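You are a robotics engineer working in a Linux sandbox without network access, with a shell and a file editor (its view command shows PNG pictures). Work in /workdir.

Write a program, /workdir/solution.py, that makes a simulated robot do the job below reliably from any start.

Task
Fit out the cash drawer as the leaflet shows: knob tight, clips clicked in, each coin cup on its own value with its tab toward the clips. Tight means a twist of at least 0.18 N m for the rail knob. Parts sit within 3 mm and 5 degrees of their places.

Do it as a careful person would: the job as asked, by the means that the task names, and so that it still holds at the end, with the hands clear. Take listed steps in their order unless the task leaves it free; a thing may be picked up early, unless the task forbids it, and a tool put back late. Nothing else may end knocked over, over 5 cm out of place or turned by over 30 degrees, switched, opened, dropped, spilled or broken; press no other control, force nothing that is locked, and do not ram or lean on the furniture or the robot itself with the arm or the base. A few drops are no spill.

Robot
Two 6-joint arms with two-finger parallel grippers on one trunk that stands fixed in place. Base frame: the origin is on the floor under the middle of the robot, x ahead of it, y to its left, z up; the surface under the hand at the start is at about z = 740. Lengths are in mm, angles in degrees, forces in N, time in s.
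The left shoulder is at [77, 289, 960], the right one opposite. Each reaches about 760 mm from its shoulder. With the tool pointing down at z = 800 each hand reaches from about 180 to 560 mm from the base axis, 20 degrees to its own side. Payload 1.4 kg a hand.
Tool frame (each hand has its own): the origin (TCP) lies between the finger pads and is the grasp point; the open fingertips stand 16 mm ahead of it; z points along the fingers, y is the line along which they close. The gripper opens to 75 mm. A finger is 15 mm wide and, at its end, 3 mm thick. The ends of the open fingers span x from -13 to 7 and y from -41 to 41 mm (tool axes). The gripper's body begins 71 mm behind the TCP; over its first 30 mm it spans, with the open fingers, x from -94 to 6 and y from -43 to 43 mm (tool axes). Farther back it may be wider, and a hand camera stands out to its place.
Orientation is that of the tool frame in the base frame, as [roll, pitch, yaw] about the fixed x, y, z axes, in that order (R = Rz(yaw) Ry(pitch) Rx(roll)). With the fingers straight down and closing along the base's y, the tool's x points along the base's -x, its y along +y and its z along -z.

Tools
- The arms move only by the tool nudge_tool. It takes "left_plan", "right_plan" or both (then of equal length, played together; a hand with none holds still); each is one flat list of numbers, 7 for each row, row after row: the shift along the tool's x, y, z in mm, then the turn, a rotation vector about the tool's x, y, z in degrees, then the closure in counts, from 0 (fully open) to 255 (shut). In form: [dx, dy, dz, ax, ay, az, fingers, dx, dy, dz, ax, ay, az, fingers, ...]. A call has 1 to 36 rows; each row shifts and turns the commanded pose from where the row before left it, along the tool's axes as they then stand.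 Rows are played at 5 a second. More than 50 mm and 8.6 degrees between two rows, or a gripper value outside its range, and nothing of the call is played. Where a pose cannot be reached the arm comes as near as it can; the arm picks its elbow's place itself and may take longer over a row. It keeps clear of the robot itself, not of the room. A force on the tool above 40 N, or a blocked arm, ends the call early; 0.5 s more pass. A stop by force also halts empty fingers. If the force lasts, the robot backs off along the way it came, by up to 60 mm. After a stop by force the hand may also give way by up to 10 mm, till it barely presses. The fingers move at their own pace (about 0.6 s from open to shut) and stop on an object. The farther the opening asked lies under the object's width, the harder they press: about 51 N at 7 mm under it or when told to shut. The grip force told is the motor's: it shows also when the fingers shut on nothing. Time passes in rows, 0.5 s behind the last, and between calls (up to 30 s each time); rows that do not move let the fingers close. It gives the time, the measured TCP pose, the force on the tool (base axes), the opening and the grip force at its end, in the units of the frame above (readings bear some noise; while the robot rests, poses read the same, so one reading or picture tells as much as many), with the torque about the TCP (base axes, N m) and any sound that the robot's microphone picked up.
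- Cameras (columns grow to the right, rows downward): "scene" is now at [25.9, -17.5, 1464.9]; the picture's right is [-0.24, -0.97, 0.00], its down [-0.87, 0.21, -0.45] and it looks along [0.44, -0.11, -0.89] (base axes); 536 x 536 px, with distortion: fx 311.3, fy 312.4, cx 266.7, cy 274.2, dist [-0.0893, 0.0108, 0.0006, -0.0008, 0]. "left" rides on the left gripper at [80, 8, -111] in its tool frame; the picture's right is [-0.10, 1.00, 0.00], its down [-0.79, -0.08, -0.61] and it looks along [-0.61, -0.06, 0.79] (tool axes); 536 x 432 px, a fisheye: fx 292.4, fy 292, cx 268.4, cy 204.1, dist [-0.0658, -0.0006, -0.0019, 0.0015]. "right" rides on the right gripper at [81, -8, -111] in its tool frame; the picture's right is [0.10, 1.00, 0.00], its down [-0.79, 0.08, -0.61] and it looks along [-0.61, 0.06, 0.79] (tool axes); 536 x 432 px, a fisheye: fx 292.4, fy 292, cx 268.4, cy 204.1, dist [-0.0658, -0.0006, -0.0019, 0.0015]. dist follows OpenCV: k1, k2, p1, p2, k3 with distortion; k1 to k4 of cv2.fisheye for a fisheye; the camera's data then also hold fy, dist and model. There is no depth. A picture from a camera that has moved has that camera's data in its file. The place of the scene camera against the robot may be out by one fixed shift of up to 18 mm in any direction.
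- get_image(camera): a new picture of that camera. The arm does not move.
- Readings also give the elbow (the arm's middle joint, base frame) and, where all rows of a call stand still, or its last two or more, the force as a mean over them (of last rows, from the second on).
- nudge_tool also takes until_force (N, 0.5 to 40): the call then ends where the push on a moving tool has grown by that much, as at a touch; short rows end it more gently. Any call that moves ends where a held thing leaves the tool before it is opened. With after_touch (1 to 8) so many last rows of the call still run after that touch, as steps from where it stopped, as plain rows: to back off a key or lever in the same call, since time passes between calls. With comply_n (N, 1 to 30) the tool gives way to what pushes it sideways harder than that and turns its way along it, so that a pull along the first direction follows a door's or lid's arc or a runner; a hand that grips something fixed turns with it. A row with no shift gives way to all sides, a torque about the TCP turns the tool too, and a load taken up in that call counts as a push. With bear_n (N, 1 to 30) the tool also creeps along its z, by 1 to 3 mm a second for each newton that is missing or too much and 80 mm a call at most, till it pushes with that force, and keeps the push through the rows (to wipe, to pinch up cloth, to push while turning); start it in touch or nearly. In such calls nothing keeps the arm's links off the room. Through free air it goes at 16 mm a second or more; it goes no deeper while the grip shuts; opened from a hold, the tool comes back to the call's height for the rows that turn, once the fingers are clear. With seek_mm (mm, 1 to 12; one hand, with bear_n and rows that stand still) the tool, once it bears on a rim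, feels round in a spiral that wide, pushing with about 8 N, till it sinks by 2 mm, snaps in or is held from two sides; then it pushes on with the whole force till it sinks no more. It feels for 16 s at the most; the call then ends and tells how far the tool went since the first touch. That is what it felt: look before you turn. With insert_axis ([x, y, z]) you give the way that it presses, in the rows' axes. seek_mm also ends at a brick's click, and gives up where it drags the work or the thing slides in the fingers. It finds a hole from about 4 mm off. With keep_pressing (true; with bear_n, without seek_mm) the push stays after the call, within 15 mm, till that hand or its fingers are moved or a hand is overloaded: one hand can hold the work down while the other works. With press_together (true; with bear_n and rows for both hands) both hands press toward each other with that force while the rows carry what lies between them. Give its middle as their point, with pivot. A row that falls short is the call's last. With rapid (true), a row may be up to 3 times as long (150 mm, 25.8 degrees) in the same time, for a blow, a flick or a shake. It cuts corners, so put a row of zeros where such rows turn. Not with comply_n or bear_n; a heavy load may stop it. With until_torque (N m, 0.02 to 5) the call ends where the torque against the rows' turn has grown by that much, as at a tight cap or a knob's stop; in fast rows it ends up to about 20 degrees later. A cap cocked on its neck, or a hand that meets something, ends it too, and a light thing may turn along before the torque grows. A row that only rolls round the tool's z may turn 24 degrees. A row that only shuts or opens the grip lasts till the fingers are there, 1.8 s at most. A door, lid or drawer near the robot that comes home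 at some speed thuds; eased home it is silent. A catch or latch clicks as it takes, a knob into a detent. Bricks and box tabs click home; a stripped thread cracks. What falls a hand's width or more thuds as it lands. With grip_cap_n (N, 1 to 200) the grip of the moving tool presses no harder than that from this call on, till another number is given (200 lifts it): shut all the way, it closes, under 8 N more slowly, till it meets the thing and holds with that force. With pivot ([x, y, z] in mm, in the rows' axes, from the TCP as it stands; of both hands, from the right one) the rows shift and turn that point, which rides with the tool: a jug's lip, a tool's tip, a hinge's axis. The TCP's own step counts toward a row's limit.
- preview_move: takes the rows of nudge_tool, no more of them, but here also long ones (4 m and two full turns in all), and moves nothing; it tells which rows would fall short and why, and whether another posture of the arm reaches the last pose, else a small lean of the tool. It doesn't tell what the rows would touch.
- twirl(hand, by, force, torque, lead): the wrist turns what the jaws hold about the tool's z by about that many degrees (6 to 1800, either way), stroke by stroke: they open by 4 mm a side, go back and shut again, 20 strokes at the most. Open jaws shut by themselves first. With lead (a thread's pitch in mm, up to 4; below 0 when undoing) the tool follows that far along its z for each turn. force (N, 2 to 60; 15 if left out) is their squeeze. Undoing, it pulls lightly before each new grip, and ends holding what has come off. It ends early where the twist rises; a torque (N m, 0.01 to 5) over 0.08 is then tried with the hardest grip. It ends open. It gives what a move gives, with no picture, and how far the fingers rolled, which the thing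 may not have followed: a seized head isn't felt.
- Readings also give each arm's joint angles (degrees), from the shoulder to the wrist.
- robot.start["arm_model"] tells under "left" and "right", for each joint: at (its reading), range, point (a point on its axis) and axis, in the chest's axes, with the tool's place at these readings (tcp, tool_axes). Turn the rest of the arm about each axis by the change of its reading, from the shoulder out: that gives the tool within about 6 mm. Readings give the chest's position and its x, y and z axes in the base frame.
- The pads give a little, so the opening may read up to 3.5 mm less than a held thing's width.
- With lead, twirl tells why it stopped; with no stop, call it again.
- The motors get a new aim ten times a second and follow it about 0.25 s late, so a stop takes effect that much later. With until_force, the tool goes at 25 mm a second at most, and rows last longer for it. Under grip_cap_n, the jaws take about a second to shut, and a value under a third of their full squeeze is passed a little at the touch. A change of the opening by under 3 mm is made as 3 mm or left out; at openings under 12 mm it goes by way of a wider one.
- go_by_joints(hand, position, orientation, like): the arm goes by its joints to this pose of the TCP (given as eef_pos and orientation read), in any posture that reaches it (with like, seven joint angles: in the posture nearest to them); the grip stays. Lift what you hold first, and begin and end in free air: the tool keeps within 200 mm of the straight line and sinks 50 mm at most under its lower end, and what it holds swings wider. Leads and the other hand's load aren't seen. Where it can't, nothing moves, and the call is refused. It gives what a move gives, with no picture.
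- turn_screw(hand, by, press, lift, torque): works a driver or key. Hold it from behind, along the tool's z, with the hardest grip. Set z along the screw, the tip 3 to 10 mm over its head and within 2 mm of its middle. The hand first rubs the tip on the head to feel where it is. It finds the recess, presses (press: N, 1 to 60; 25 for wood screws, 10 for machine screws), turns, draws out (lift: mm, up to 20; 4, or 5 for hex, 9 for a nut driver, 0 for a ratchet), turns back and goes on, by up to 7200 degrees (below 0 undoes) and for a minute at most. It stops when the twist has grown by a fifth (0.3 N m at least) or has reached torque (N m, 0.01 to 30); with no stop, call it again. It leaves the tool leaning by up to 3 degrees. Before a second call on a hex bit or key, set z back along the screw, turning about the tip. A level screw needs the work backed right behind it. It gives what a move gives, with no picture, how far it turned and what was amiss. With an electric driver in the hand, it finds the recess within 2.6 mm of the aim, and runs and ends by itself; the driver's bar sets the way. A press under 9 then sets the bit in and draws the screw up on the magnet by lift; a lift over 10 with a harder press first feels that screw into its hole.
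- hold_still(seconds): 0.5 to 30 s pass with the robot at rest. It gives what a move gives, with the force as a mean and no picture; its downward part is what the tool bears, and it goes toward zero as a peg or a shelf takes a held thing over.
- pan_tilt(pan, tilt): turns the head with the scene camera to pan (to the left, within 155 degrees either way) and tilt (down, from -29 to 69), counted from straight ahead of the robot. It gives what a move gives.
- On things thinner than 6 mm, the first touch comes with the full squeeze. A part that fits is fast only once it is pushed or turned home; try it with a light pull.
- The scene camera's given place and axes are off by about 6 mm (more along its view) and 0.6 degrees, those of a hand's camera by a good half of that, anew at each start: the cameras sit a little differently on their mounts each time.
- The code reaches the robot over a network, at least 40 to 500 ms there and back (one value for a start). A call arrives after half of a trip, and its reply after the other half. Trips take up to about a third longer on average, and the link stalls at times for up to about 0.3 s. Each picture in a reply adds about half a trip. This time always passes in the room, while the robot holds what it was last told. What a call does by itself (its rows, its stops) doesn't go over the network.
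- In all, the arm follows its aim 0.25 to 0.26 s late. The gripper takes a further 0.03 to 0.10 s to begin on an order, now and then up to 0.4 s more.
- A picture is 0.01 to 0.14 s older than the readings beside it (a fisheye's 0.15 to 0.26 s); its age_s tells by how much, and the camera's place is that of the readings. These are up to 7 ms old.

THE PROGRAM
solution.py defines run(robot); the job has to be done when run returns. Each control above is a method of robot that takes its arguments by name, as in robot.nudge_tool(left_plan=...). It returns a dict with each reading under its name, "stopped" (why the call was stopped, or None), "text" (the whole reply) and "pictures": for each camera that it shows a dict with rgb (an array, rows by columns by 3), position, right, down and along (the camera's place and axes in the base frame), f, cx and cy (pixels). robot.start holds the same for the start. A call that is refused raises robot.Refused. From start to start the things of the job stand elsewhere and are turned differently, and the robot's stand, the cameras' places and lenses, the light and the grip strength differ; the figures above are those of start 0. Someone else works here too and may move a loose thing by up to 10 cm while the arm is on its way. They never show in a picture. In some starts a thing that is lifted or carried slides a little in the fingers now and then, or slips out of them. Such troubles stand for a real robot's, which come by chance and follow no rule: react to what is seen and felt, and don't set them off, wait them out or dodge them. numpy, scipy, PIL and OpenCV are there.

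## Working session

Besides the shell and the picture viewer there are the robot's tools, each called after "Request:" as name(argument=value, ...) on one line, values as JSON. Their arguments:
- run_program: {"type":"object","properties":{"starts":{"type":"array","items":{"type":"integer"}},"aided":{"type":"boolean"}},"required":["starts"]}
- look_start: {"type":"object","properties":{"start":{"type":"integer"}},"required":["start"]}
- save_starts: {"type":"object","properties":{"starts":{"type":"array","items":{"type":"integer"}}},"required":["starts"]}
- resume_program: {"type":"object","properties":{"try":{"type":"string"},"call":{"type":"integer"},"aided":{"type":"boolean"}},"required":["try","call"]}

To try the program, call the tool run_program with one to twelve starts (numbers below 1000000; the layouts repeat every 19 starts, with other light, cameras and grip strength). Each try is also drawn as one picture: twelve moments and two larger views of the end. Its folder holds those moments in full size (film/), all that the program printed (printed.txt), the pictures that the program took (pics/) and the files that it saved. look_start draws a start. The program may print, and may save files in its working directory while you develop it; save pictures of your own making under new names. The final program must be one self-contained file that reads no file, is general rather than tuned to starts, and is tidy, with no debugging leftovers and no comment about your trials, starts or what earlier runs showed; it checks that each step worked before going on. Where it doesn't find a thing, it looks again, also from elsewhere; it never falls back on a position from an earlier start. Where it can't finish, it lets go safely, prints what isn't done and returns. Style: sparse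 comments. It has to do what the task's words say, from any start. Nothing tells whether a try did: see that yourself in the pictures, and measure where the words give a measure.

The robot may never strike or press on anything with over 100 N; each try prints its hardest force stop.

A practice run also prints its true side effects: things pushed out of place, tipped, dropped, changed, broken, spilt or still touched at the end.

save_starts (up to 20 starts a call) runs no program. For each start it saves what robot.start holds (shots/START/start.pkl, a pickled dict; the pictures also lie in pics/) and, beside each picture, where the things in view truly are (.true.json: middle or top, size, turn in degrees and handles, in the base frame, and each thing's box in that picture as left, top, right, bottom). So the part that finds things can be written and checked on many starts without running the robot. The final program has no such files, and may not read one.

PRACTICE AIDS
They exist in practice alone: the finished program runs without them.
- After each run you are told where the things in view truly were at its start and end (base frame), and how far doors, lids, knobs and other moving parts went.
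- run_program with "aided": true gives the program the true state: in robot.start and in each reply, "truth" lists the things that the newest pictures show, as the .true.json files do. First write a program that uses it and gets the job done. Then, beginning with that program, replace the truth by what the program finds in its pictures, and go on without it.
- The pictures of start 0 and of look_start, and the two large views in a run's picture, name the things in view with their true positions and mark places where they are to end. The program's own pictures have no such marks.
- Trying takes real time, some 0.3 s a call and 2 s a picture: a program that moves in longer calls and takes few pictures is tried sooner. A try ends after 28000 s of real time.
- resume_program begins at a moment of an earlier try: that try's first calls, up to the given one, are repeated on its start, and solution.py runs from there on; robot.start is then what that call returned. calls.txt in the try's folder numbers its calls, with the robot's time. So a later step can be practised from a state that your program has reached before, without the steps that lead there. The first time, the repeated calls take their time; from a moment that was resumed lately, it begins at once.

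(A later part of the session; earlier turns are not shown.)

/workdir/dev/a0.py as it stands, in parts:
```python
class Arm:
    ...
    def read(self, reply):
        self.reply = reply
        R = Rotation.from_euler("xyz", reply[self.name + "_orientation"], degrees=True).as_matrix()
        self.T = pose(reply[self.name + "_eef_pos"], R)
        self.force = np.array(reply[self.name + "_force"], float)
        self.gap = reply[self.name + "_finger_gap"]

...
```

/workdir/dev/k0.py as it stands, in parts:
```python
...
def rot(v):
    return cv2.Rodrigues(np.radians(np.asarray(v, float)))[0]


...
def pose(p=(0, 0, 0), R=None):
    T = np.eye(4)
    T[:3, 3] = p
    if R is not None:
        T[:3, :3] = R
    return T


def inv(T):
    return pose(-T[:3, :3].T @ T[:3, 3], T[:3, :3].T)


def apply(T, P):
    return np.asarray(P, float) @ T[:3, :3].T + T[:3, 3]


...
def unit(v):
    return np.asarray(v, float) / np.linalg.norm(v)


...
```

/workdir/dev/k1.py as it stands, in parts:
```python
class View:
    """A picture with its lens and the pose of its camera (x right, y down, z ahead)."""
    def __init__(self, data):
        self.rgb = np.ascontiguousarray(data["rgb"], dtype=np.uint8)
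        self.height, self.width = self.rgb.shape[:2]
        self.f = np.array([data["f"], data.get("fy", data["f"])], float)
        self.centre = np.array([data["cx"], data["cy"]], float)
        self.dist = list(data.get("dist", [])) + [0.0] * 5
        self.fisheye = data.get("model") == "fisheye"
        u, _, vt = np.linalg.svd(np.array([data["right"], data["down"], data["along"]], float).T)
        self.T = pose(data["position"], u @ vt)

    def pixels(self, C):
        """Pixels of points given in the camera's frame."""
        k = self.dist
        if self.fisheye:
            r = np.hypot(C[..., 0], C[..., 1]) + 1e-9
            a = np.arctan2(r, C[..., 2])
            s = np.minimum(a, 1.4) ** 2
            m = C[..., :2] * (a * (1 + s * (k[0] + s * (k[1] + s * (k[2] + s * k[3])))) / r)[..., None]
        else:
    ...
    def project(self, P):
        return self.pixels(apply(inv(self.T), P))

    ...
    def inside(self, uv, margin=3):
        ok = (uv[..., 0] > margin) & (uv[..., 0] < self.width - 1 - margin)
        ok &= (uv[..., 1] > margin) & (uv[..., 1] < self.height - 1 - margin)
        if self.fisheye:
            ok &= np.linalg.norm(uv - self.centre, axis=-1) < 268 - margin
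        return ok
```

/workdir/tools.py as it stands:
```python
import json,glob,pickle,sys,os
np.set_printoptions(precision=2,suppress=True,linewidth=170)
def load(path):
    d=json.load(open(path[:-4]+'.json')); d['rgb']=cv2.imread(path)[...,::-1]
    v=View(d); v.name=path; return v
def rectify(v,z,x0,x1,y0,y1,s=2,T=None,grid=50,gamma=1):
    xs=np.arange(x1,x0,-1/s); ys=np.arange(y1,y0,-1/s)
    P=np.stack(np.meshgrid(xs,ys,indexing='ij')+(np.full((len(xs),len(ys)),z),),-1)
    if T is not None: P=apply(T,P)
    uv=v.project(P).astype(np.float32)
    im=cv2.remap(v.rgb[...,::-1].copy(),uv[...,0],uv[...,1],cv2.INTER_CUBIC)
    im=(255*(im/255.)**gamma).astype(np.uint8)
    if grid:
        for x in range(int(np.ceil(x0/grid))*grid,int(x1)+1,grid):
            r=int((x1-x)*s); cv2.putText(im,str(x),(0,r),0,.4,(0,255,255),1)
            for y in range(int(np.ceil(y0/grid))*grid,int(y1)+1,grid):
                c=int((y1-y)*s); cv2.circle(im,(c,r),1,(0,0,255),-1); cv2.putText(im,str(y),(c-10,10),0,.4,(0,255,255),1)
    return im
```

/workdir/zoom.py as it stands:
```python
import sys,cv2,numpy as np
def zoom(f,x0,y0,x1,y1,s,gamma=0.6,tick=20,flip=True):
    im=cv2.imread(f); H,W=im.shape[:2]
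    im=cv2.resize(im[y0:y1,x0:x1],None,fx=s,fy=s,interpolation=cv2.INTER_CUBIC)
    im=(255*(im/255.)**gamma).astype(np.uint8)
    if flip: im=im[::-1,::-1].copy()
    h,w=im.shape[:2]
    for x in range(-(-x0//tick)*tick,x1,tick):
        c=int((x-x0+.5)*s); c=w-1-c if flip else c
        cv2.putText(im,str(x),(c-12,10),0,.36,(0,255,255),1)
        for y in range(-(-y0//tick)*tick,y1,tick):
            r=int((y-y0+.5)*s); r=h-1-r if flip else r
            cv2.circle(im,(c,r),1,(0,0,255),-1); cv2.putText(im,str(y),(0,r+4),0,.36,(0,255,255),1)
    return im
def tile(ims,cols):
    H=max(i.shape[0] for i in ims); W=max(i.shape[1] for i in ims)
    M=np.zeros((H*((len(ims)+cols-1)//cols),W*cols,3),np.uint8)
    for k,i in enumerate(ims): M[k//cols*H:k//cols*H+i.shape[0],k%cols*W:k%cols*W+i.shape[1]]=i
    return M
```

View /workdir/v/a.png

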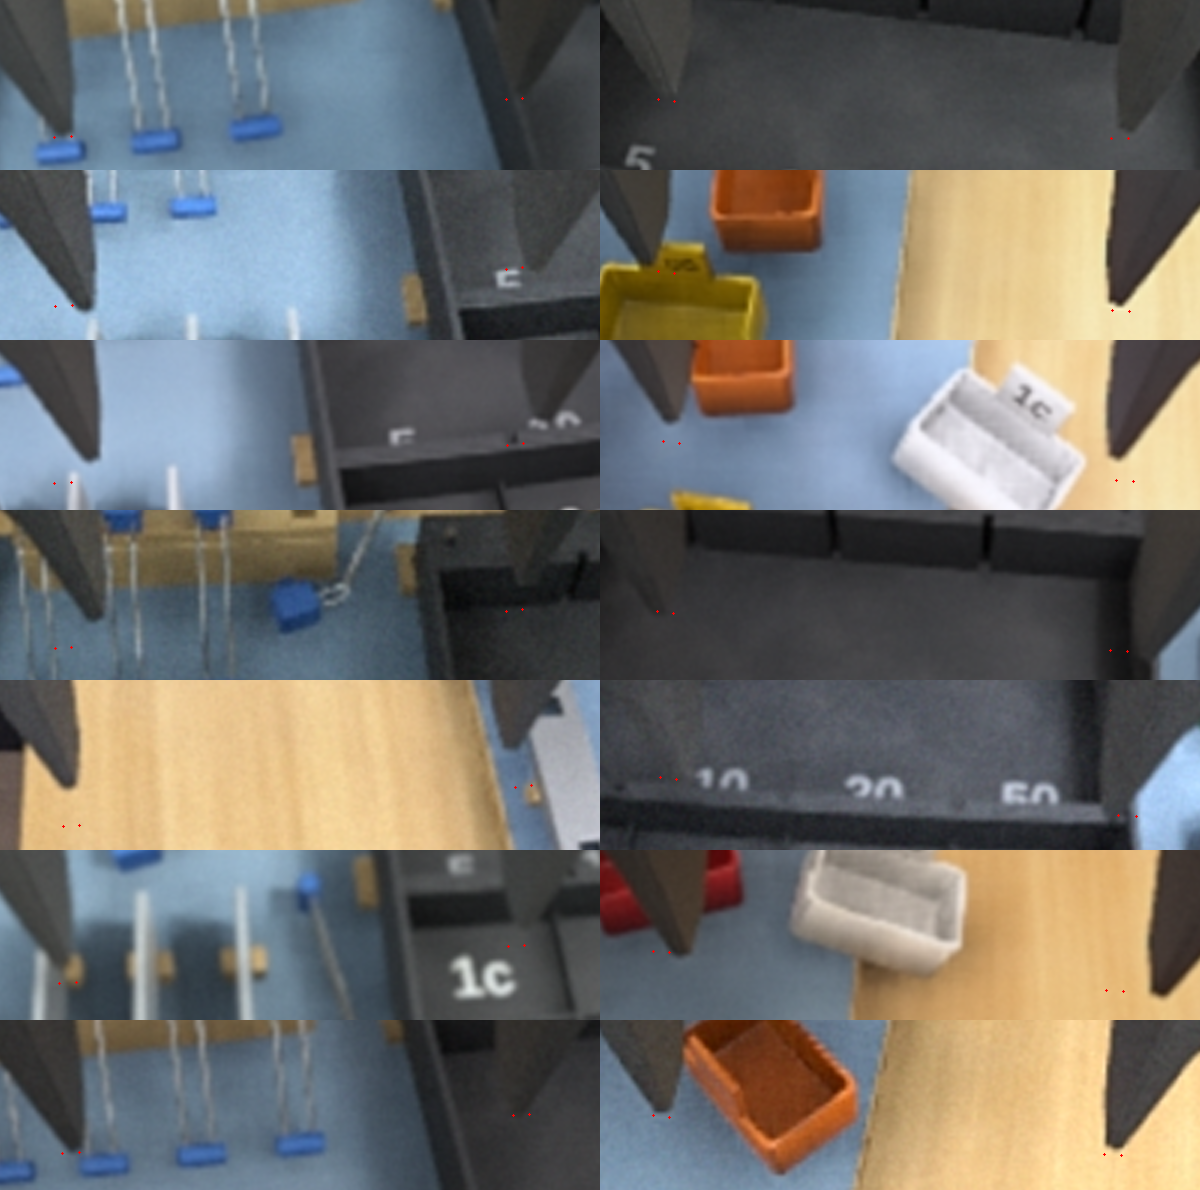

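```bash
cd /workdir; cat > dev/v0.py <<'E'


PAINTS = {
    "room": (110, 100, 90), "table": (195, 160, 108), "mat": (112, 142, 178), "wood": (165, 130, 78),
    "drawer": (62, 62, 66), "hole": (22, 24, 28), "front": (195, 195, 190), "print": (205, 205, 200),
    "divider": (160, 163, 170), "steel": (135, 135, 135), "clip": (62, 112, 195), "knob": (190, 38, 42),
    "hand": (62, 62, 62), "paper": (215, 210, 205),
    "white": (215, 215, 215), "grey": (125, 127, 132), "red": (175, 32, 40), "blue": (40, 75, 160),
    "orange": (205, 105, 35), "green": (30, 115, 50), "yellow": (205, 180, 35), "purple": (100, 55, 165),
}
PAINT = {name: i for i, name in enumerate(PAINTS)}
COLOURS = np.array(list(PAINTS.values()), float)
CREASE, ROUND, PRINTED, UNSEEN = range(4)


class Model:
    """Convex solids and printed outlines, with the edges that a picture of them shows."""

    def __init__(self):
        self.solids, self.lines = [], []

    def loft(self, lower, upper, paint, edges=True):
        a, b = np.array(lower, float), np.array(upper, float)
        a2, b2 = np.roll(a, -1, 0), np.roll(b, -1, 0)
        middle = (a.mean(0) + b.mean(0)) / 2
        normals = np.vstack([np.cross(b2 - a, b - a2), np.cross(a, a2).sum(0), np.cross(b, b2).sum(0)])
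        points = np.vstack([(a + a2 + b + b2) / 4, a.mean(0), b.mean(0)])
        normals /= np.linalg.norm(normals, axis=1, keepdims=True)
        normals *= np.sign(((points - middle) * normals).sum(1))[:, None]
        self.solids.append((np.c_[normals, (normals * points).sum(1)], np.vstack([a, b]), PAINT[paint]))
        if edges:
            for i in range(len(a)):
                for p, q, other in ((a[i], a2[i], -2), (b[i], b2[i], -1), (a[i], b[i], (i - 1) % len(a))):
                    kind = ROUND if normals[i] @ normals[other] > 0.7 else CREASE
                    self.lines.append([*p, *q, *normals[i], *normals[other], kind, 0])
        return self

    def prism(self, corners, z0, z1, paint, edges=True):
        return self.loft([(x, y, z0) for x, y in corners], [(x, y, z1) for x, y in corners], paint, edges)

    def box(self, x0, x1, y0, y1, z0, z1, paint, edges=True):
        return self.prism([(x0, y0), (x1, y0), (x1, y1), (x0, y1)], z0, z1, paint, edges)

    def rod(self, a, b, radius, paint, end_radius=None, sides=12, edges=True):
        axis = unit(np.subtract(b, a))
        u = unit(np.cross(axis, X if abs(axis[0]) < 0.8 else Y))
        t = np.arange(sides)[:, None] * 2 * np.pi / sides
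        ring = (np.cos(t) * u + np.sin(t) * np.cross(axis, u)) * (1 + 3.3 / sides ** 2)
        return self.loft(a + radius * ring, b + (end_radius or radius) * ring, paint, edges)

    def outline(self, points, normal, paint):
        """A patch of paint on a face; its corners run anticlockwise, seen from outside."""
        points = np.array(points, float)
        for p, q in zip(points, np.roll(points, -1, 0)):
            self.lines.append([*p, *q, *normal, *np.cross(normal, unit(q - p)), PRINTED, PAINT[paint]])
        return self

    def done(self):
        self.planes = [s[0].astype(np.float32) for s in self.solids]
        self.paints = np.array([s[2] for s in self.solids])
        self.lo = np.array([s[1].min(0) for s in self.solids])
        self.hi = np.array([s[1].max(0) for s in self.solids])
        self.corners = np.vstack([s[1] for s in self.solids])
        self.middle = (self.lo.min(0) + self.hi.max(0)) / 2
        self.radius = np.linalg.norm(self.corners - self.middle, axis=1).max()
        self.lines = L = np.array(self.lines, float).reshape(-1, 14)
        counts = np.maximum(1, np.ceil(np.linalg.norm(L[:, 3:6] - L[:, :3], axis=1) / 12)).astype(int)
        self.piece = np.repeat(np.arange(len(L)), counts)
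        self.span = 1.0 / counts[self.piece]
        self.begin = (np.arange(len(self.piece)) - np.repeat(np.cumsum(counts) - counts, counts)) * self.span
        return self

    def along(self, line, t):
        return self.lines[line, :3] + t[:, None] * (self.lines[line, 3:6] - self.lines[line, :3])

    def cast(self, origin, rays):
        """Distance, paint and normal of the first surface that each ray meets."""
        depth, paint, normal = np.full(len(rays), np.inf), np.zeros(len(rays), int), np.zeros((len(rays), 3))
        to_middle = self.middle - origin
        near = np.flatnonzero(to_middle @ to_middle - np.maximum(rays @ to_middle, 0) ** 2 < self.radius ** 2)
        if not len(near):
            return depth, paint, normal
        d = rays[near].astype(np.float32)
        step = 1 / np.where(np.abs(d) < 1e-7, 1e-7, d)
        enter, leave = np.float32(0), np.float32(np.inf)
        for k in range(3):
            t0 = np.outer((self.lo[:, k] - origin[k]).astype(np.float32), step[:, k])
            t1 = np.outer((self.hi[:, k] - origin[k]).astype(np.float32), step[:, k])
            enter, leave = np.maximum(enter, np.minimum(t0, t1)), np.minimum(leave, np.maximum(t0, t1))
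        met = enter <= leave
        for s in np.flatnonzero(met.any(1)):
            i = np.flatnonzero(met[s])
            planes = self.planes[s]
            rate = d[i] @ planes[:, :3].T
            t = (planes[:, 3] - planes[:, :3] @ origin) / np.where(np.abs(rate) < 1e-7, 1e-7, rate)
            entries = np.where(rate <= -1e-7, t, -np.inf)
            face, first = entries.argmax(1), entries.max(1)
            hit = (first <= np.where(rate > -1e-7, t, np.inf).min(1)) & (first > 0) & (first < depth[near[i]])
            j = near[i[hit]]
            depth[j], paint[j], normal[j] = first[hit], self.paints[s], planes[face[hit], :3]
        return depth, paint, normal


def cast(bodies, origin, rays):
    """bodies: (model, pose) pairs."""
    depth, paint, normal = np.full(len(rays), 1e6), np.zeros(len(rays), int), np.zeros((len(rays), 3))
    for model, T in bodies:
        d, p, n = model.cast(apply(inv(T), origin), rays @ T[:3, :3])
        nearer = d < depth
        depth[nearer], paint[nearer], normal[nearer] = d[nearer], p[nearer], n[nearer] @ T[:3, :3].T
    return depth, paint, normal


class Edges:
    """Sample points on the edges of some bodies that a view shows, with the change of colour expected there."""

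    def __init__(self, view, bodies, others, spacing=6.0, margin=4.0, most=900):
        eye, parts = view.T[:3, 3], []
        for index, (model, T) in enumerate(bodies):
            local = apply(inv(T), eye)
            L = model.lines[model.piece]
            sight = model.along(model.piece, model.begin + model.span / 2) - local
            far = np.linalg.norm(sight, axis=1)
            front1, front2 = (sight * L[:, 6:9]).sum(1) < 0, (sight * L[:, 9:12]).sum(1) < 0
            kind = L[:, 12]
            seen = np.where(kind == CREASE, front1 | front2, np.where(kind == ROUND, front1 != front2, front1))
            seen &= (kind != PRINTED) | ((sight * L[:, 6:9]).sum(1) < -0.25 * far)
            length = np.linalg.norm(np.cross(L[:, 3:6] - L[:, :3], sight), axis=1) * model.span / far ** 2 * view.f[0]
            counts = (np.minimum(length, 80) / spacing + (np.arange(len(L)) * 0.618) % 1).astype(int) * seen
            k = np.repeat(np.arange(len(L)), counts)
            t = (np.arange(len(k)) - np.repeat(np.cumsum(counts) - counts, counts) + 0.5) / counts[k]
            line, t = model.piece[k], model.begin[k] + t * model.span[k]
            along = L[k, 3:6] - L[k, :3]
            reach = np.minimum(length[k] / model.span[k] / 3, spacing / 3)
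            parts.append(np.c_[apply(T, model.along(line, t)), along @ T[:3, :3].T, L[k, 9:12] @ T[:3, :3].T,
                               L[k, 12:14], reach, line, t, np.full(len(k), index)])
        S = np.vstack(parts)
        S = S[view.inside(view.project(S[:, :3]), 5) & ((S[:, :3] - eye) @ view.T[:3, 2] > 10)]
        if len(S) > 3 * most:
            S = S[np.linspace(0, len(S) - 1, 3 * most).astype(int)]
        P, n = S[:, :3], len(S)
        far = np.linalg.norm(P - eye, axis=1)
        sight = (P - eye) / far[:, None]
        across = np.cross(sight, S[:, 3:6])
        across /= np.linalg.norm(across, axis=1, keepdims=True) + 1e-9
        printed = S[:, 9] == PRINTED
        across[printed & ((across * S[:, 6:9]).sum(1) < 0)] *= -1

        def probe(among, offsets):
            rays = np.vstack([sight + across * np.reshape(o, (-1, 1)) for o in offsets])
            found = cast(among, eye, rays / np.linalg.norm(rays, axis=1, keepdims=True))
            return [f.reshape(len(offsets), n, *f.shape[1:]) for f in found]

        depth, paint, normal = probe(list(bodies) + list(others), (-0.12 / far, 0.12 / far))
        keep = (depth.min(0) > far - 1.5) & (depth.min(0) < far + 1.5)
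        if others and margin:
            keep &= probe(others, (-margin / view.f[0], margin / view.f[0]))[0].min(0) > far - 4
        paint[1, printed] = S[printed, 10]
        alike, level = paint[0] == paint[1], (normal[0] * normal[1]).sum(1) > 0.75
        keep &= ~(alike & level & (np.abs(depth[0] - depth[1]) < 4))
        colour = COLOURS[paint] * (0.72 + 0.28 * normal[..., 2:])
        change = colour[1] - colour[0]
        size = np.linalg.norm(change, axis=1)
        vague = np.isin(paint, (PAINT["room"], PAINT["steel"])).any(0)
        signed = ~vague & np.where(alike, np.abs(normal[0, :, 2] - normal[1, :, 2]) > 0.6, size > 55)
        weight = np.where(alike, np.where(level, 0.3, 0.6), np.where(signed, 1.0, 0.6))
        keep = np.flatnonzero(keep)
        if len(keep) > most:
            keep = keep[np.linspace(0, len(keep) - 1, most).astype(int)]
        self.view, self.P, self.count = view, P[keep], len(keep)
        self.uv = view.project(self.P)
        tangent = view.project(self.P + 0.01 * S[keep, 3:6]) - self.uv
        self.tangent = tangent / (np.linalg.norm(tangent, axis=1, keepdims=True) + 1e-12)
        self.normal = self.tangent[:, ::-1] * (1, -1)
        self.normal *= np.sign(((view.project(self.P + across[keep]) - self.uv) * self.normal).sum(1))[:, None]
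        self.change = (change / (size[:, None] + 1e-9))[keep]
        self.signed, self.weight, self.reach = signed[keep], weight[keep], S[keep, 11]
        self.paint, self.line, self.t, self.body = paint[:, keep], S[keep, 12].astype(int), S[keep, 13], S[keep, 14]
        self.half = np.where(alike, 2.5, 5.0)[keep]

    def strength(self, slope, pick=slice(None)):
        """slope: change of colour across each edge, samples by trials by 3. Gives a response from 0 to 1."""
        toward = np.einsum("nsc,nc->ns", slope, self.change[pick].astype(np.float32))
        size = np.sqrt(np.einsum("nsc,nsc->ns", slope, slope))
        return np.where(self.signed[pick, None], np.maximum(toward * 1.3 - 0.3 * size, 0), size * 0.8)

    def find(self, reach):
        """Offsets and strengths of up to three edges in the picture on each sample's normal."""
        s = np.arange(-reach - 2.5, reach + 2.6, 0.5)
        line = self.uv[:, None] + self.normal[:, None] * s[None, :, None]
        profile = 0
        for k in (-1, -0.33, 0.33, 1):
            at = (line + (self.tangent * self.reach[:, None] * k)[:, None]).astype(np.float32)
            profile = profile + cv2.remap(self.view.smooth, at, None, cv2.INTER_LINEAR, borderMode=cv2.BORDER_REPLICATE)
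        x = np.arange(-4, 5) * 0.5
        kernel = x * np.exp(-x * x / (2 * 0.7 ** 2))
        r = self.strength(cv2.filter2D(profile, -1, (kernel / (kernel @ x) / 4)[None].astype(np.float32)))[:, 4:-4]
        left, mid, right = r[:, :-2], r[:, 1:-1], r[:, 2:]
        offset = s[5:-5] + 0.25 * (left - right) / np.minimum(left - 2 * mid + right, -1e-6)
        mid = np.where((mid > left) & (mid >= right), np.maximum(mid - 1.0, 0), 0)
        best = np.argsort(-mid, 1)[:, :3]
        mid = np.take_along_axis(mid, best, 1)
        return np.take_along_axis(offset, best, 1), mid ** 2 / (mid ** 2 + self.half[:, None] ** 2)

    def motion(self, pivot):
        """Pixel shift of each sample for a shift (mm) and a turn (degrees) of the bodies about the pivot."""
        J = np.stack([self.view.project(self.P + 0.1 * e) - self.uv for e in np.eye(3)], -1) / 0.1
        return np.concatenate([J, np.cross((self.P - pivot)[:, None], J) * (math.pi / 180)], -1)


def twist(x, pivot):
    R = rot(x[3:])
    return pose(pivot - R @ pivot + x[:3], R)


def spread(shift, turn):
    """Root of the covariance for independent shifts and turns."""
    return np.diag(np.r_[np.broadcast_to(shift, 3), np.broadcast_to(turn, 3)].astype(float))


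class Fit:
    """Moves bodies as one till their edges lie on those of the views. scenes: (view, other bodies) pairs."""

    def __init__(self, scenes, bodies, pivot, root, search=True, starts=3, spacing=6.0, margin=4.0):
        self.scenes, self.bodies, self.pivot, self.root = scenes, bodies, np.array(pivot, float), root
        self.spacing, self.margin = spacing, margin
        zero = np.zeros(root.shape[1])
        trials = self.search(zero, starts) if search else [zero]
        if len(trials) > 1:
            trials = [self.refine(z, (5,), 300) for z in trials]
            trials = [max(trials, key=lambda t: t[1] - 0.002 * t[0] @ t[0])[0]]
        self.z, self.support = self.refine(trials[0], (4, 2.5), 900)
        self.move = twist(root @ self.z, self.pivot)
        self.T = self.move @ bodies[0][1]

    def edges(self, z, most):
        M = twist(self.root @ z, self.pivot)
        bodies = [(model, M @ T) for model, T in self.bodies]
        found = [Edges(view, bodies, others, self.spacing, self.margin, most) for view, others in self.scenes]
        return [e for e in found if e.count], self.pivot + self.root[:3] @ z

    def search(self, z, starts):
        edges, pivot = self.edges(z, 260)
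        if not edges:
            return [z]
        motions = [(e.motion(pivot) @ self.root).astype(np.float32) for e in edges]
        J = np.concatenate([np.einsum("nij,ni->nj", m, e.normal) for m, e in zip(motions, edges)])
        _, gain, axes = np.linalg.svd(J / math.sqrt(len(J)), full_matrices=False)
        if gain[0] < 1.0:
            return [z]
        step = 2.0
        while np.prod(2 * np.floor(2.6 * gain / step + 0.3) + 1) > 9000:
            step *= 1.1
        ticks = [np.arange(-int(2.6 * g / step + 0.3), int(2.6 * g / step + 0.3) + 1) * step / max(g, 1e-6) for g in gain]
        grid = np.stack(np.meshgrid(*ticks), -1).reshape(-1, len(gain))
        grid = grid[(grid ** 2).sum(1) < 11]

        def score(trials, blur):
            total = 0
            for e, m in zip(edges, motions):
                at = (e.uv[:, None] + (m @ (trials @ axes).T).transpose(0, 2, 1)).astype(np.float32)
                gx, gy = (cv2.remap(g, at, None, cv2.INTER_NEAREST) for g in e.view.slopes(blur))
                n = e.normal.astype(np.float32)[:, None, None]
                r = e.strength(gx * n[..., 0] + gy * n[..., 1]) * (blur / 1.2)
                total = total + e.weight @ (r / (r + 2 * e.half[:, None]))
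            return total / sum(e.weight.sum() for e in edges) - 0.002 * (trials ** 2).sum(1)

        def distinct(trials, scores, apart, count):
            chosen = []
            for i in np.argsort(-scores)[:400]:
                if len(chosen) < count and all(np.linalg.norm((trials[i] - c) * gain) > apart for c in chosen):
                    chosen.append(trials[i])
            return np.array(chosen)

        best = distinct(grid, score(grid, min(4, max(1, round(step * 0.6)))), 1.5 * step, 4 * starts)
        random = np.random.default_rng(0)
        for size in (0.6 * step, 0.3 * step):
            trials = best[:, None] + random.normal(size=(len(best), 80, len(gain))) * np.minimum(size / (gain + 1e-6), 0.8)
            trials[:, 0] = best
            scores = score(trials.reshape(-1, len(gain)), min(3, max(1, round(size)))).reshape(len(best), -1)
            best, scores = trials[np.arange(len(best)), scores.argmax(1)], scores.max(1)
        good = scores > scores.max() - 0.06
        return list(distinct(best[good], scores[good], 3.0, starts) @ axes)

    def refine(self, z, reaches, most):
        support, self.seen, self.used = 0.0, 0, []
        self.information = np.eye(len(z))
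        for reach in reaches:
            edges, pivot = self.edges(z, most)
            if sum(e.count for e in edges) < 6:
                break
            J = np.concatenate([np.einsum("nij,ni->nj", e.motion(pivot), e.normal) for e in edges]) @ self.root
            offset, strength = (np.concatenate(a) for a in zip(*(e.find(reach) for e in edges)))
            weight = np.concatenate([e.weight for e in edges])
            dz = np.zeros(len(z))
            for width in np.geomspace(reach / 2, 0.8, 7):
                miss = offset - (J @ dz)[:, None]
                like = strength * np.exp(-miss ** 2 / (2 * width ** 2))
                pick = like.argmax(1)[:, None]
                w = like.max(1) * weight
                JW = J.T * w / max(1.0, width) ** 2
                self.information = JW @ J + np.eye(len(z))
                dz = np.linalg.solve(self.information, JW @ np.take_along_axis(offset, pick, 1)[:, 0] - z)
            z = z + dz
            support, self.seen, self.used, self.liked = w.sum() / weight.sum(), len(w), edges, like.max(1)
        return z, support

    def covariance(self):
        return self.root @ np.linalg.solve(self.information, self.root.T)
E
python3 - <<'E'
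s=open('/workdir/dev/k1.py').read()
s=s.replace('''        self.T = pose(data["position"], u @ vt)
''','''        self.T = pose(data["position"], u @ vt)
        self.smooth = self.rgb.astype(np.float32)
        self.gradients = {}

    def slopes(self, blur):
        if blur not in self.gradients:
            soft = cv2.GaussianBlur(self.smooth, (0, 0), blur)
            self.gradients[blur] = [cv2.Sobel(soft, -1, dx, 1 - dx, scale=1 / 8) for dx in (1, 0)]
        return self.gradients[blur]
''')
open('/workdir/dev/k1.py','w').write(s)
E
cat >> tools.py <<'E'
from zoom import tile
def draw(v,bodies,others=(),s=2,gamma=.7,crop=None,spacing=4,fit=None):
    im=cv2.resize(v.rgb[...,::-1],None,fx=s,fy=s,interpolation=cv2.INTER_CUBIC); im=(255*(im/255.)**gamma).astype(np.uint8)
    if bodies:
        e=Edges(v,bodies,list(others),spacing,0,6000)
        off,st=e.find(2.5) if e.count else (np.zeros((0,3)),np.zeros((0,3)))
        like=(st*np.exp(-off**2/1.3)).max(1) if e.count else []
        for u,l in zip(e.uv,like):
            c=(0,255,0) if l>.4 else (0,0,255)
            p=np.round((u+.5)*s-.5).astype(int); im[p[1]:p[1]+1+(s>2),p[0]:p[0]+1+(s>2)]=c
    if crop is not None:
        x0,y0,x1,y1=[int(max(0,c)*s) for c in crop]; im=im[y0:y1,x0:x1]
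    if v.fisheye: im=im[::-1,::-1]
    im=im.copy(); cv2.putText(im,getattr(v,'name','').split('/')[-1][:-4],(3,12),0,.45,(0,255,255),1)
    return im
def around(v,P,r):
    u=v.project(np.array(P,float)); return (u[0]-r,u[1]-r,u[0]+r,u[1]+r)
def tool_of(st,side): return pose(st[side+'_eef_pos'],Rotation.from_euler('xyz',st[side+'_orientation'],degrees=True).as_matrix())
E
cat > lib.py <<'E'
for _f in ['dev/k0.py','dev/k1.py','dev/v0.py','tools.py']: exec(compile(open(_f).read(),_f,'exec'))
E
python3 -c "
from zoom import *
P='runs/004_start12/pics/'
cv2.imwrite('v/a.png',tile([zoom(P+'047_left.png',120,40,340,160,4,.45),zoom(P+'052_left.png',200,20,420,140,4,.45),zoom(P+'057_left.png',180,100,400,220,4,.45),zoom(P+'049_left.png',160,30,380,150,4,.45),zoom(P+'123_right.png',240,140,460,260,4,.45),zoom('runs/003_start12/pics/031_left.png',140,60,360,180,4,.45)],2))"
```

```text
(no output)
```

View /workdir/v/a.png

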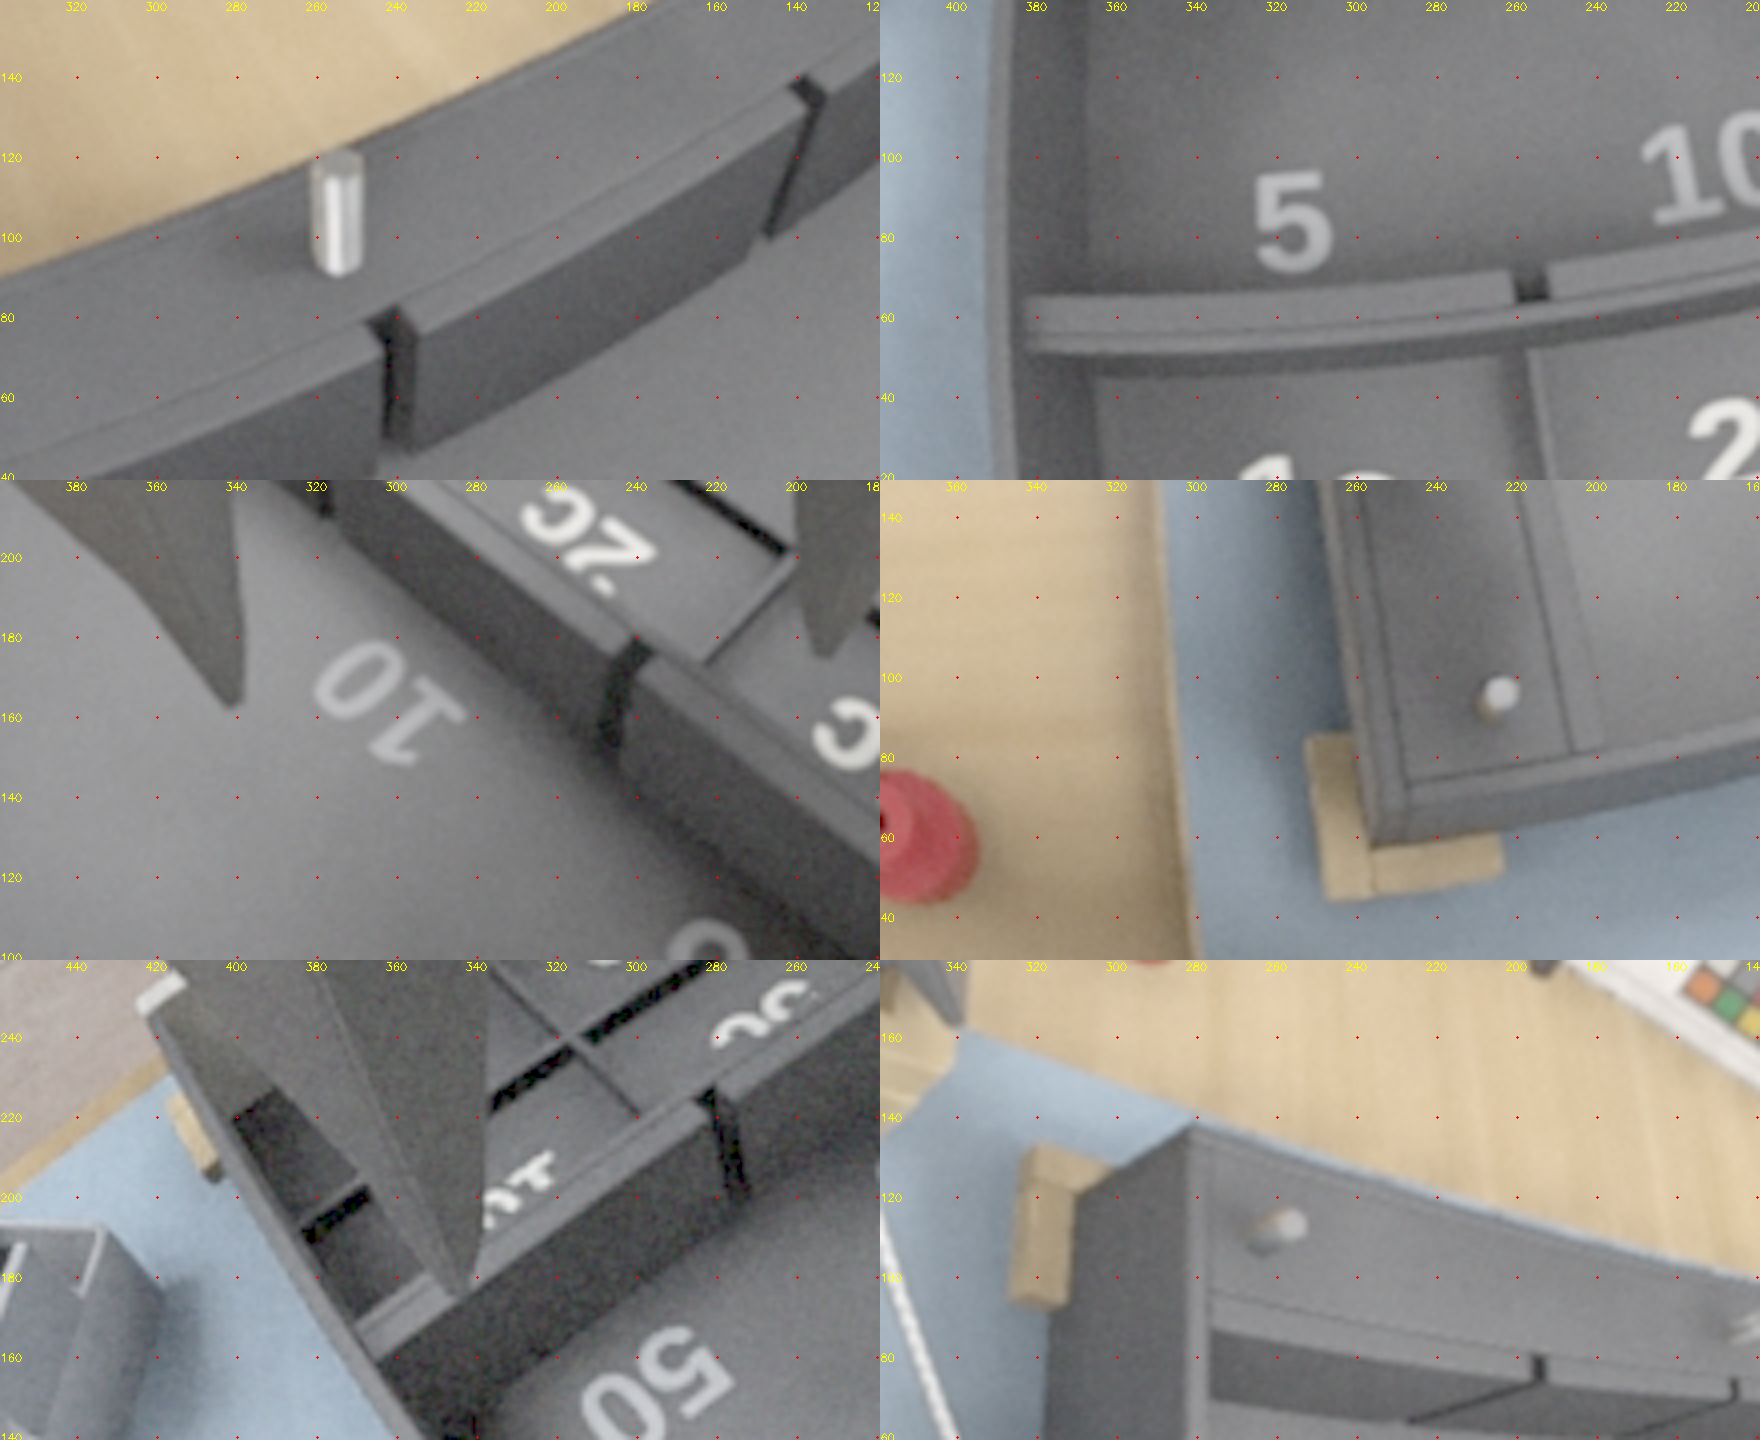

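```bash
cd /workdir; cat > par.py <<'E'
P0=dict(xb=138,hw=158,wall=4,floor=3,H=42,fx0=-140,fx1=-134,fH=46,fhw=158,m0=-30,m1=-26,m2=-21,mH=42,l0=97,l1=102,slot=2.5,pitch=77,
 ribx=-82,ribt=1,ribH=11,pegx=118,pegy=145,pegr=2.5,pegH=50,studr=3,studH=64,
 matx=167,matx0=-167,maty=435,maty0=-435,
 rpitch=77,rsq=4.5,rhole=3,rpeg=145,rch=3.5,
 bx0=125,bx1=158,by0=205,by1=381,bH=42,
 dbx=45,dbl=6,dby0=2.5,dby1=8,dbH=10,
 cl=24,cw=7,cH=8,cg=0.5,cgx0=-140.5,cgx1=138.5,sl=12)
def circle(x,y,z,r,n=12): return [(x+r*math.cos(a),y+r*math.sin(a),z) for a in np.arange(n)*2*np.pi/n]
def square(x,y,z,r): return [(x-r,y-r,z),(x+r,y-r,z),(x+r,y+r,z),(x-r,y+r,z)]
def station(P):
    g=type('g',(),P); m=Model(); iw=g.hw-g.wall
    m.box(-200,420,-700,700,-40,-14,'table',False)
    m.box(g.matx0,g.matx,g.maty0,g.maty,-1.0,0,'mat'); m.box(g.matx0,g.matx,g.maty0,g.maty,-14,-1.0,'table',False)
    m.box(g.fx1,g.xb,-g.hw,g.hw,0,g.floor,'drawer')
    m.box(g.fx0,g.fx1,-g.fhw,g.fhw,0,g.fH,'front')
    m.box(g.m0,g.m1,-iw,iw,g.floor,g.mH,'drawer'); m.box(g.l1,g.xb,-iw,iw,g.floor,g.H,'drawer')
    m.box(g.ribx-g.ribt,g.ribx+g.ribt,-iw,iw,g.floor,g.ribH,'drawer')
    for s in (1,-1):
        m.box(g.fx1,g.xb,s*iw,s*g.hw,g.floor,g.H,'drawer')
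        for y0,y1 in ((g.slot,g.pitch-g.slot),(g.pitch+g.slot,iw)):
            m.box(g.m1,g.m2,s*y0,s*y1,g.floor,g.mH,'drawer'); m.box(g.l0,g.l1,s*y0,s*y1,g.floor,g.H,'drawer')
        m.rod((g.pegx,s*g.pegy,g.H),(g.pegx,s*g.pegy,g.pegH),g.pegr,'steel')
        y=g.hw+g.cg
        m.box(-g.sl,g.sl,s*y,s*(y+g.cw),0,g.cH,'wood')
        for x,d in ((g.cgx0,-1),(g.cgx1,1)):
            m.box(x,x+d*g.cw,s*(y+g.cw),s*(y+g.cw-g.cl),0,g.cH,'wood'); m.box(x,x+d*(g.cw-g.cl),s*y,s*(y+g.cw),0,g.cH,'wood')
    m.box(g.cgx0-g.cw,g.cgx0,-g.sl,g.sl,0,g.cH,'wood')
    for k in (-1,0,1):
        m.box(g.fx1,g.m0,k*g.pitch-g.ribt,k*g.pitch+g.ribt,g.floor,g.ribH,'drawer')
    m.rod((g.pegx,0,g.H),(g.pegx,0,g.studH),g.studr,'steel')
    m.box(g.bx0,g.bx1,g.by0,g.by1,0,g.bH,'wood')
    for y in (225,265,305):
        m.box(-149,-21,y-2,y+2,0,39,'divider')
        for sx in (1,-1):
            for sy in (1,-1): m.box(-85+sx*g.dbx-g.dbl,-85+sx*g.dbx+g.dbl,y+sy*g.dby0,y+sy*g.dby1,0,g.dbH,'wood')
    m.box(-150,150,396,424,8,18,'steel')
    for k in (-1.5,-.5,.5,1.5): m.outline(square(k*g.rpitch,410,18,g.rsq),Z,'hole')
    for x,r in ((-g.rpeg,g.rhole),(g.rpeg,g.rhole),(0,g.rch)): m.outline(circle(x,410,18,r),Z,'hole')
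    if 'TEXT' in globals(): TEXT(m,g)
    return m.done()
def hand(gap,side=1):
    m=Model()
    for s in (1,-1):
        def sec(z,x0,x1,y0,y1): return [(x0,s*(gap/2+y0),z),(x1,s*(gap/2+y0),z),(x1,s*(gap/2+y1),z),(x0,s*(gap/2+y1),z)]
        m.loft(sec(16,-8,7,0,2.5),sec(-10,-33,6,0,7),'hand'); m.loft(sec(-10,-33,6,0,7),sec(-50,-66,6,0,23),'hand'); m.loft(sec(-50,-66,6,0,23),sec(-75,-90,6,0,24),'hand')
    m.box(-94,7,-46,46,-105,-64,'hand'); m.box(-80,-10,-32,32,-170,-100,'hand')
    return m.done()
E
cat > ba.py <<'E'
def adjust(build,P,views,free,iters=4,reach=3,sigma=1.5,verbose=True):
    """views: list of dict(view, T (body pose), others, pivot, root). joint least squares on poses and parameters"""
    P=dict(P); start=dict(P)
    for it in range(iters):
        m=build(P); ms=[build({**P,k:P[k]+0.05}) for k in free]; n=len(free)
        A=np.eye(n)/sigma**2*0.3; b=np.zeros(n); keep=[]
        for V in views:
            v=V['view']; T=V['T']; e=Edges(v,[(m,T)],V['others'],4,4,2500)
            if e.count<10: continue
            piv=V.get('pivot',v.T[:3,3]); root=V.get('root',spread(5,2))
            mo=np.einsum('nij,ni->nj',e.motion(piv),e.normal); Jp=mo@root
            base=m.along(e.line,e.t)
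            Jq=np.stack([(((mm.along(e.line,e.t)-base)/0.05)@T[:3,:3].T*mo[:,:3]).sum(1) for mm in ms],1) if n else np.zeros((e.count,0))
            off,st=e.find(reach); keep.append((V,e,Jp,Jq,off,st,piv,root))
        dq=np.zeros(n); dz=[np.zeros(k[2].shape[1]) for k in keep]
        for width in np.geomspace(reach/2,0.8,5):
            A=np.eye(n)/sigma**2; b=np.zeros(n); st_=[]; sup=[]
            for (V,e,Jp,Jq,off,st,piv,root),z in zip(keep,dz):
                miss=off-(Jp@z+Jq@dq)[:,None]; like=st*np.exp(-miss**2/2/width**2); r=off[np.arange(len(off)),like.argmax(1)]; w=like.max(1)*e.weight
                V['support']=w.sum()/e.weight.sum(); sup.append(V['support'])
                Hi=np.linalg.inv(Jp.T*w@Jp+np.eye(len(z))); B=Jq.T*w@Jp; gp=Jp.T*w@r
                A+=Jq.T*w@Jq-B@Hi@B.T; b+=Jq.T*w@r-B@Hi@gp; st_.append((Hi,B,gp))
            dq=np.linalg.solve(A,b) if n else dq; dz=[Hi@(gp-B.T@dq) for Hi,B,gp in st_]
        for k,d in zip(free,dq): P[k]+=d
        for kk,z in zip(keep,dz): kk[0]['T']=twist(kk[7]@z,kk[6])@kk[0]['T']
    if verbose and n:
        sd=np.sqrt(np.diag(np.linalg.inv(A)))
        print('support %.3f'%np.mean(sup),' '.join('%s=%.2f(%.2f)'%(k,P[k],s) for k,s in zip(free,sd)))
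    return P
E
cat > t.py <<'E'
for f in ['lib.py','par.py','ba.py']: exec(open(f).read())
st=pickle.load(open('shots/12/start.pkl','rb'))
mount={s:inv(tool_of(st,s))@View(st['pictures'][s]).T for s in ('left','right')}
m=station(P0); S=pose([375,50,754]); h=hand(75); views=[]; ims=[]
for f in sorted(glob.glob('runs/004_start12/pics/*t.png')):
    k=int(f.split('/')[-1][:3])
    if 100<k<112 or k==0: continue
    v=load(f); side='left' if 'left' in f else 'right'; tool=v.T@inv(mount[side]); others=[(h,tool)]
    t=time.time(); piv=tool[:3,3]-tool[:3,2]*166
    F=Fit([(v,others)],[(m,S)],piv,spread(5,2.0))
    print(f[-13:],'%.2f'%F.support,F.seen,F.root@F.z,'%.1fs'%(time.time()-t))
    views.append(dict(name=f,T=F.T,side=side,tool=tool))
    if k in (2,24,32,47,52,60,65,116,126): ims.append(draw(v,[(m,F.T)],others,1.2))
pickle.dump(views,open('views.pkl','wb'))
cv2.imwrite('v/a.png',tile(ims,3))
E
python3 t.py
```

```text
/002_left.png 0.40 900 [ 8.27 -1.57 -6.74  0.72  0.88  2.34] 0.1s
/004_left.png 0.38 900 [ 8.3   1.22 -2.7  -0.52  0.75  1.98] 0.1s
/007_left.png 0.44 900 [ 9.94  0.66 -0.97 -0.71  0.7   1.78] 0.1s
/009_left.png 0.41 744 [ 1.91 -4.82 -2.64  0.76  0.92  1.54] 0.1s
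/012_left.png 0.45 712 [ 4.68  4.99 -3.22 -0.13  0.45  1.98] 0.1s
/014_left.png 0.41 755 [ 2.43 -5.25 -3.65  1.41  0.57  2.42] 0.1s
/017_left.png 0.50 649 [ 7.28 -0.71  1.48  1.53  0.54  1.58] 0.1s
/019_left.png 0.45 439 [ 3.13 -2.45 -1.86  0.96  0.48  1.57] 0.1s
/021_left.png 0.38 270 [-1.4   0.66  8.52  0.44  0.85  1.54] 0.1s
/024_left.png 0.49 386 [  0.23 -12.61  -2.62   5.    -0.66   1.43] 0.1s
/027_left.png 0.54 286 [-0.44  2.83 -6.21  1.36 -0.5   1.51] 0.1s
/029_left.png 0.62 354 [ 6.32 -9.27 -3.23  4.54 -0.01  1.62] 0.1s
/032_left.png 0.42 399 [-6.51 -3.19 -6.27  0.79 -1.11  2.48] 0.1s
/034_left.png 0.45 347 [ 6.63 -0.7  -4.86  0.06  0.27  1.81] 0.1s
/037_left.png 0.46 423 [-3.73  1.89 -4.23 -0.   -0.94  0.48] 0.1s
/040_left.png 0.45 607 [-4.86 -3.57 -7.15  0.76  0.09  1.95] 0.1s
/042_left.png 0.49 459 [ -6.25  -2.13 -19.88   0.56  -2.07   2.17] 0.1s
/044_left.png 0.42 383 [ 3.83  5.57 -2.52 -0.67  0.19  1.86] 0.1s
/047_left.png 0.56 333 [ 23.13   6.37 -19.13  -1.26   3.24   1.64] 0.1s
/049_left.png 0.52 609 [  0.39   3.35 -14.1   -0.05   1.51   1.62] 0.1s
/052_left.png 0.48 772 [ 1.67  4.7  -9.46 -0.67 -0.23  1.51] 0.1s
/055_left.png 0.56 765 [ 1.13  5.48 -8.2  -0.91  1.02  1.47] 0.1s
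/057_left.png 0.41 900 [-0.16  6.43 -5.25 -0.56  0.38  1.37] 0.1s
/060_left.png 0.42 900 [ 7.47  7.82 -5.58 -0.28  1.22  1.92] 0.1s
/062_left.png 0.55 771 [-3.54  4.46 -5.16 -0.46 -0.37  1.71] 0.1s
/065_left.png 0.42 900 [ 8.97  6.96 -3.63 -1.84  0.32  1.79] 0.1s
/067_left.png 0.44 900 [  3.71  10.41 -10.72  -0.94   0.14   1.82] 0.1s
/069_left.png 0.51 869 [-4.48  6.83 -6.76 -0.63 -0.98  1.62] 0.1s
114_right.png 0.46 900 [-1.36 12.    0.86  4.91 -1.16 -4.07] 0.1s
116_right.png 0.57 900 [-4.99 12.66  2.25  4.3  -1.37 -4.68] 0.1s
118_right.png 0.35 752 [-6.41  6.58  2.75  4.96  0.31 -3.88] 0.1s
121_right.png 0.34 688 [ 2.51  5.77 -3.54  6.23 -0.59 -2.6 ] 0.1s
123_right.png 0.57 700 [-5.63  5.86 -1.86  5.88  0.38 -4.33] 0.1s
126_right.png 0.35 422 [ 1.23 -4.87 -5.8   7.62 -0.76 -2.99] 0.1s
128_right.png 0.45 510 [-0.37 15.83 -3.86  3.83 -0.39 -3.48] 0.1s
130_right.png 0.43 383 [-4.57  7.53 -0.28  4.14 -2.37 -4.86] 0.1s
133_right.png 0.46 216 [-6.14 13.3  -6.57  4.7  -1.25 -3.64] 0.1s
135_right.png 0.48 248 [-3.21 13.38 -1.1   2.21 -3.33 -4.58] 0.1s
138_right.png 0.28 333 [ 3.26 -1.22  6.51  6.67 -1.59 -1.19] 0.1s
140_right.png 0.57 572 [-5.59 15.07 -0.46  4.55 -2.02 -4.29] 0.1s
142_right.png 0.60 434 [-4.95 11.51  4.45  4.7  -0.78 -3.87] 0.1s
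```

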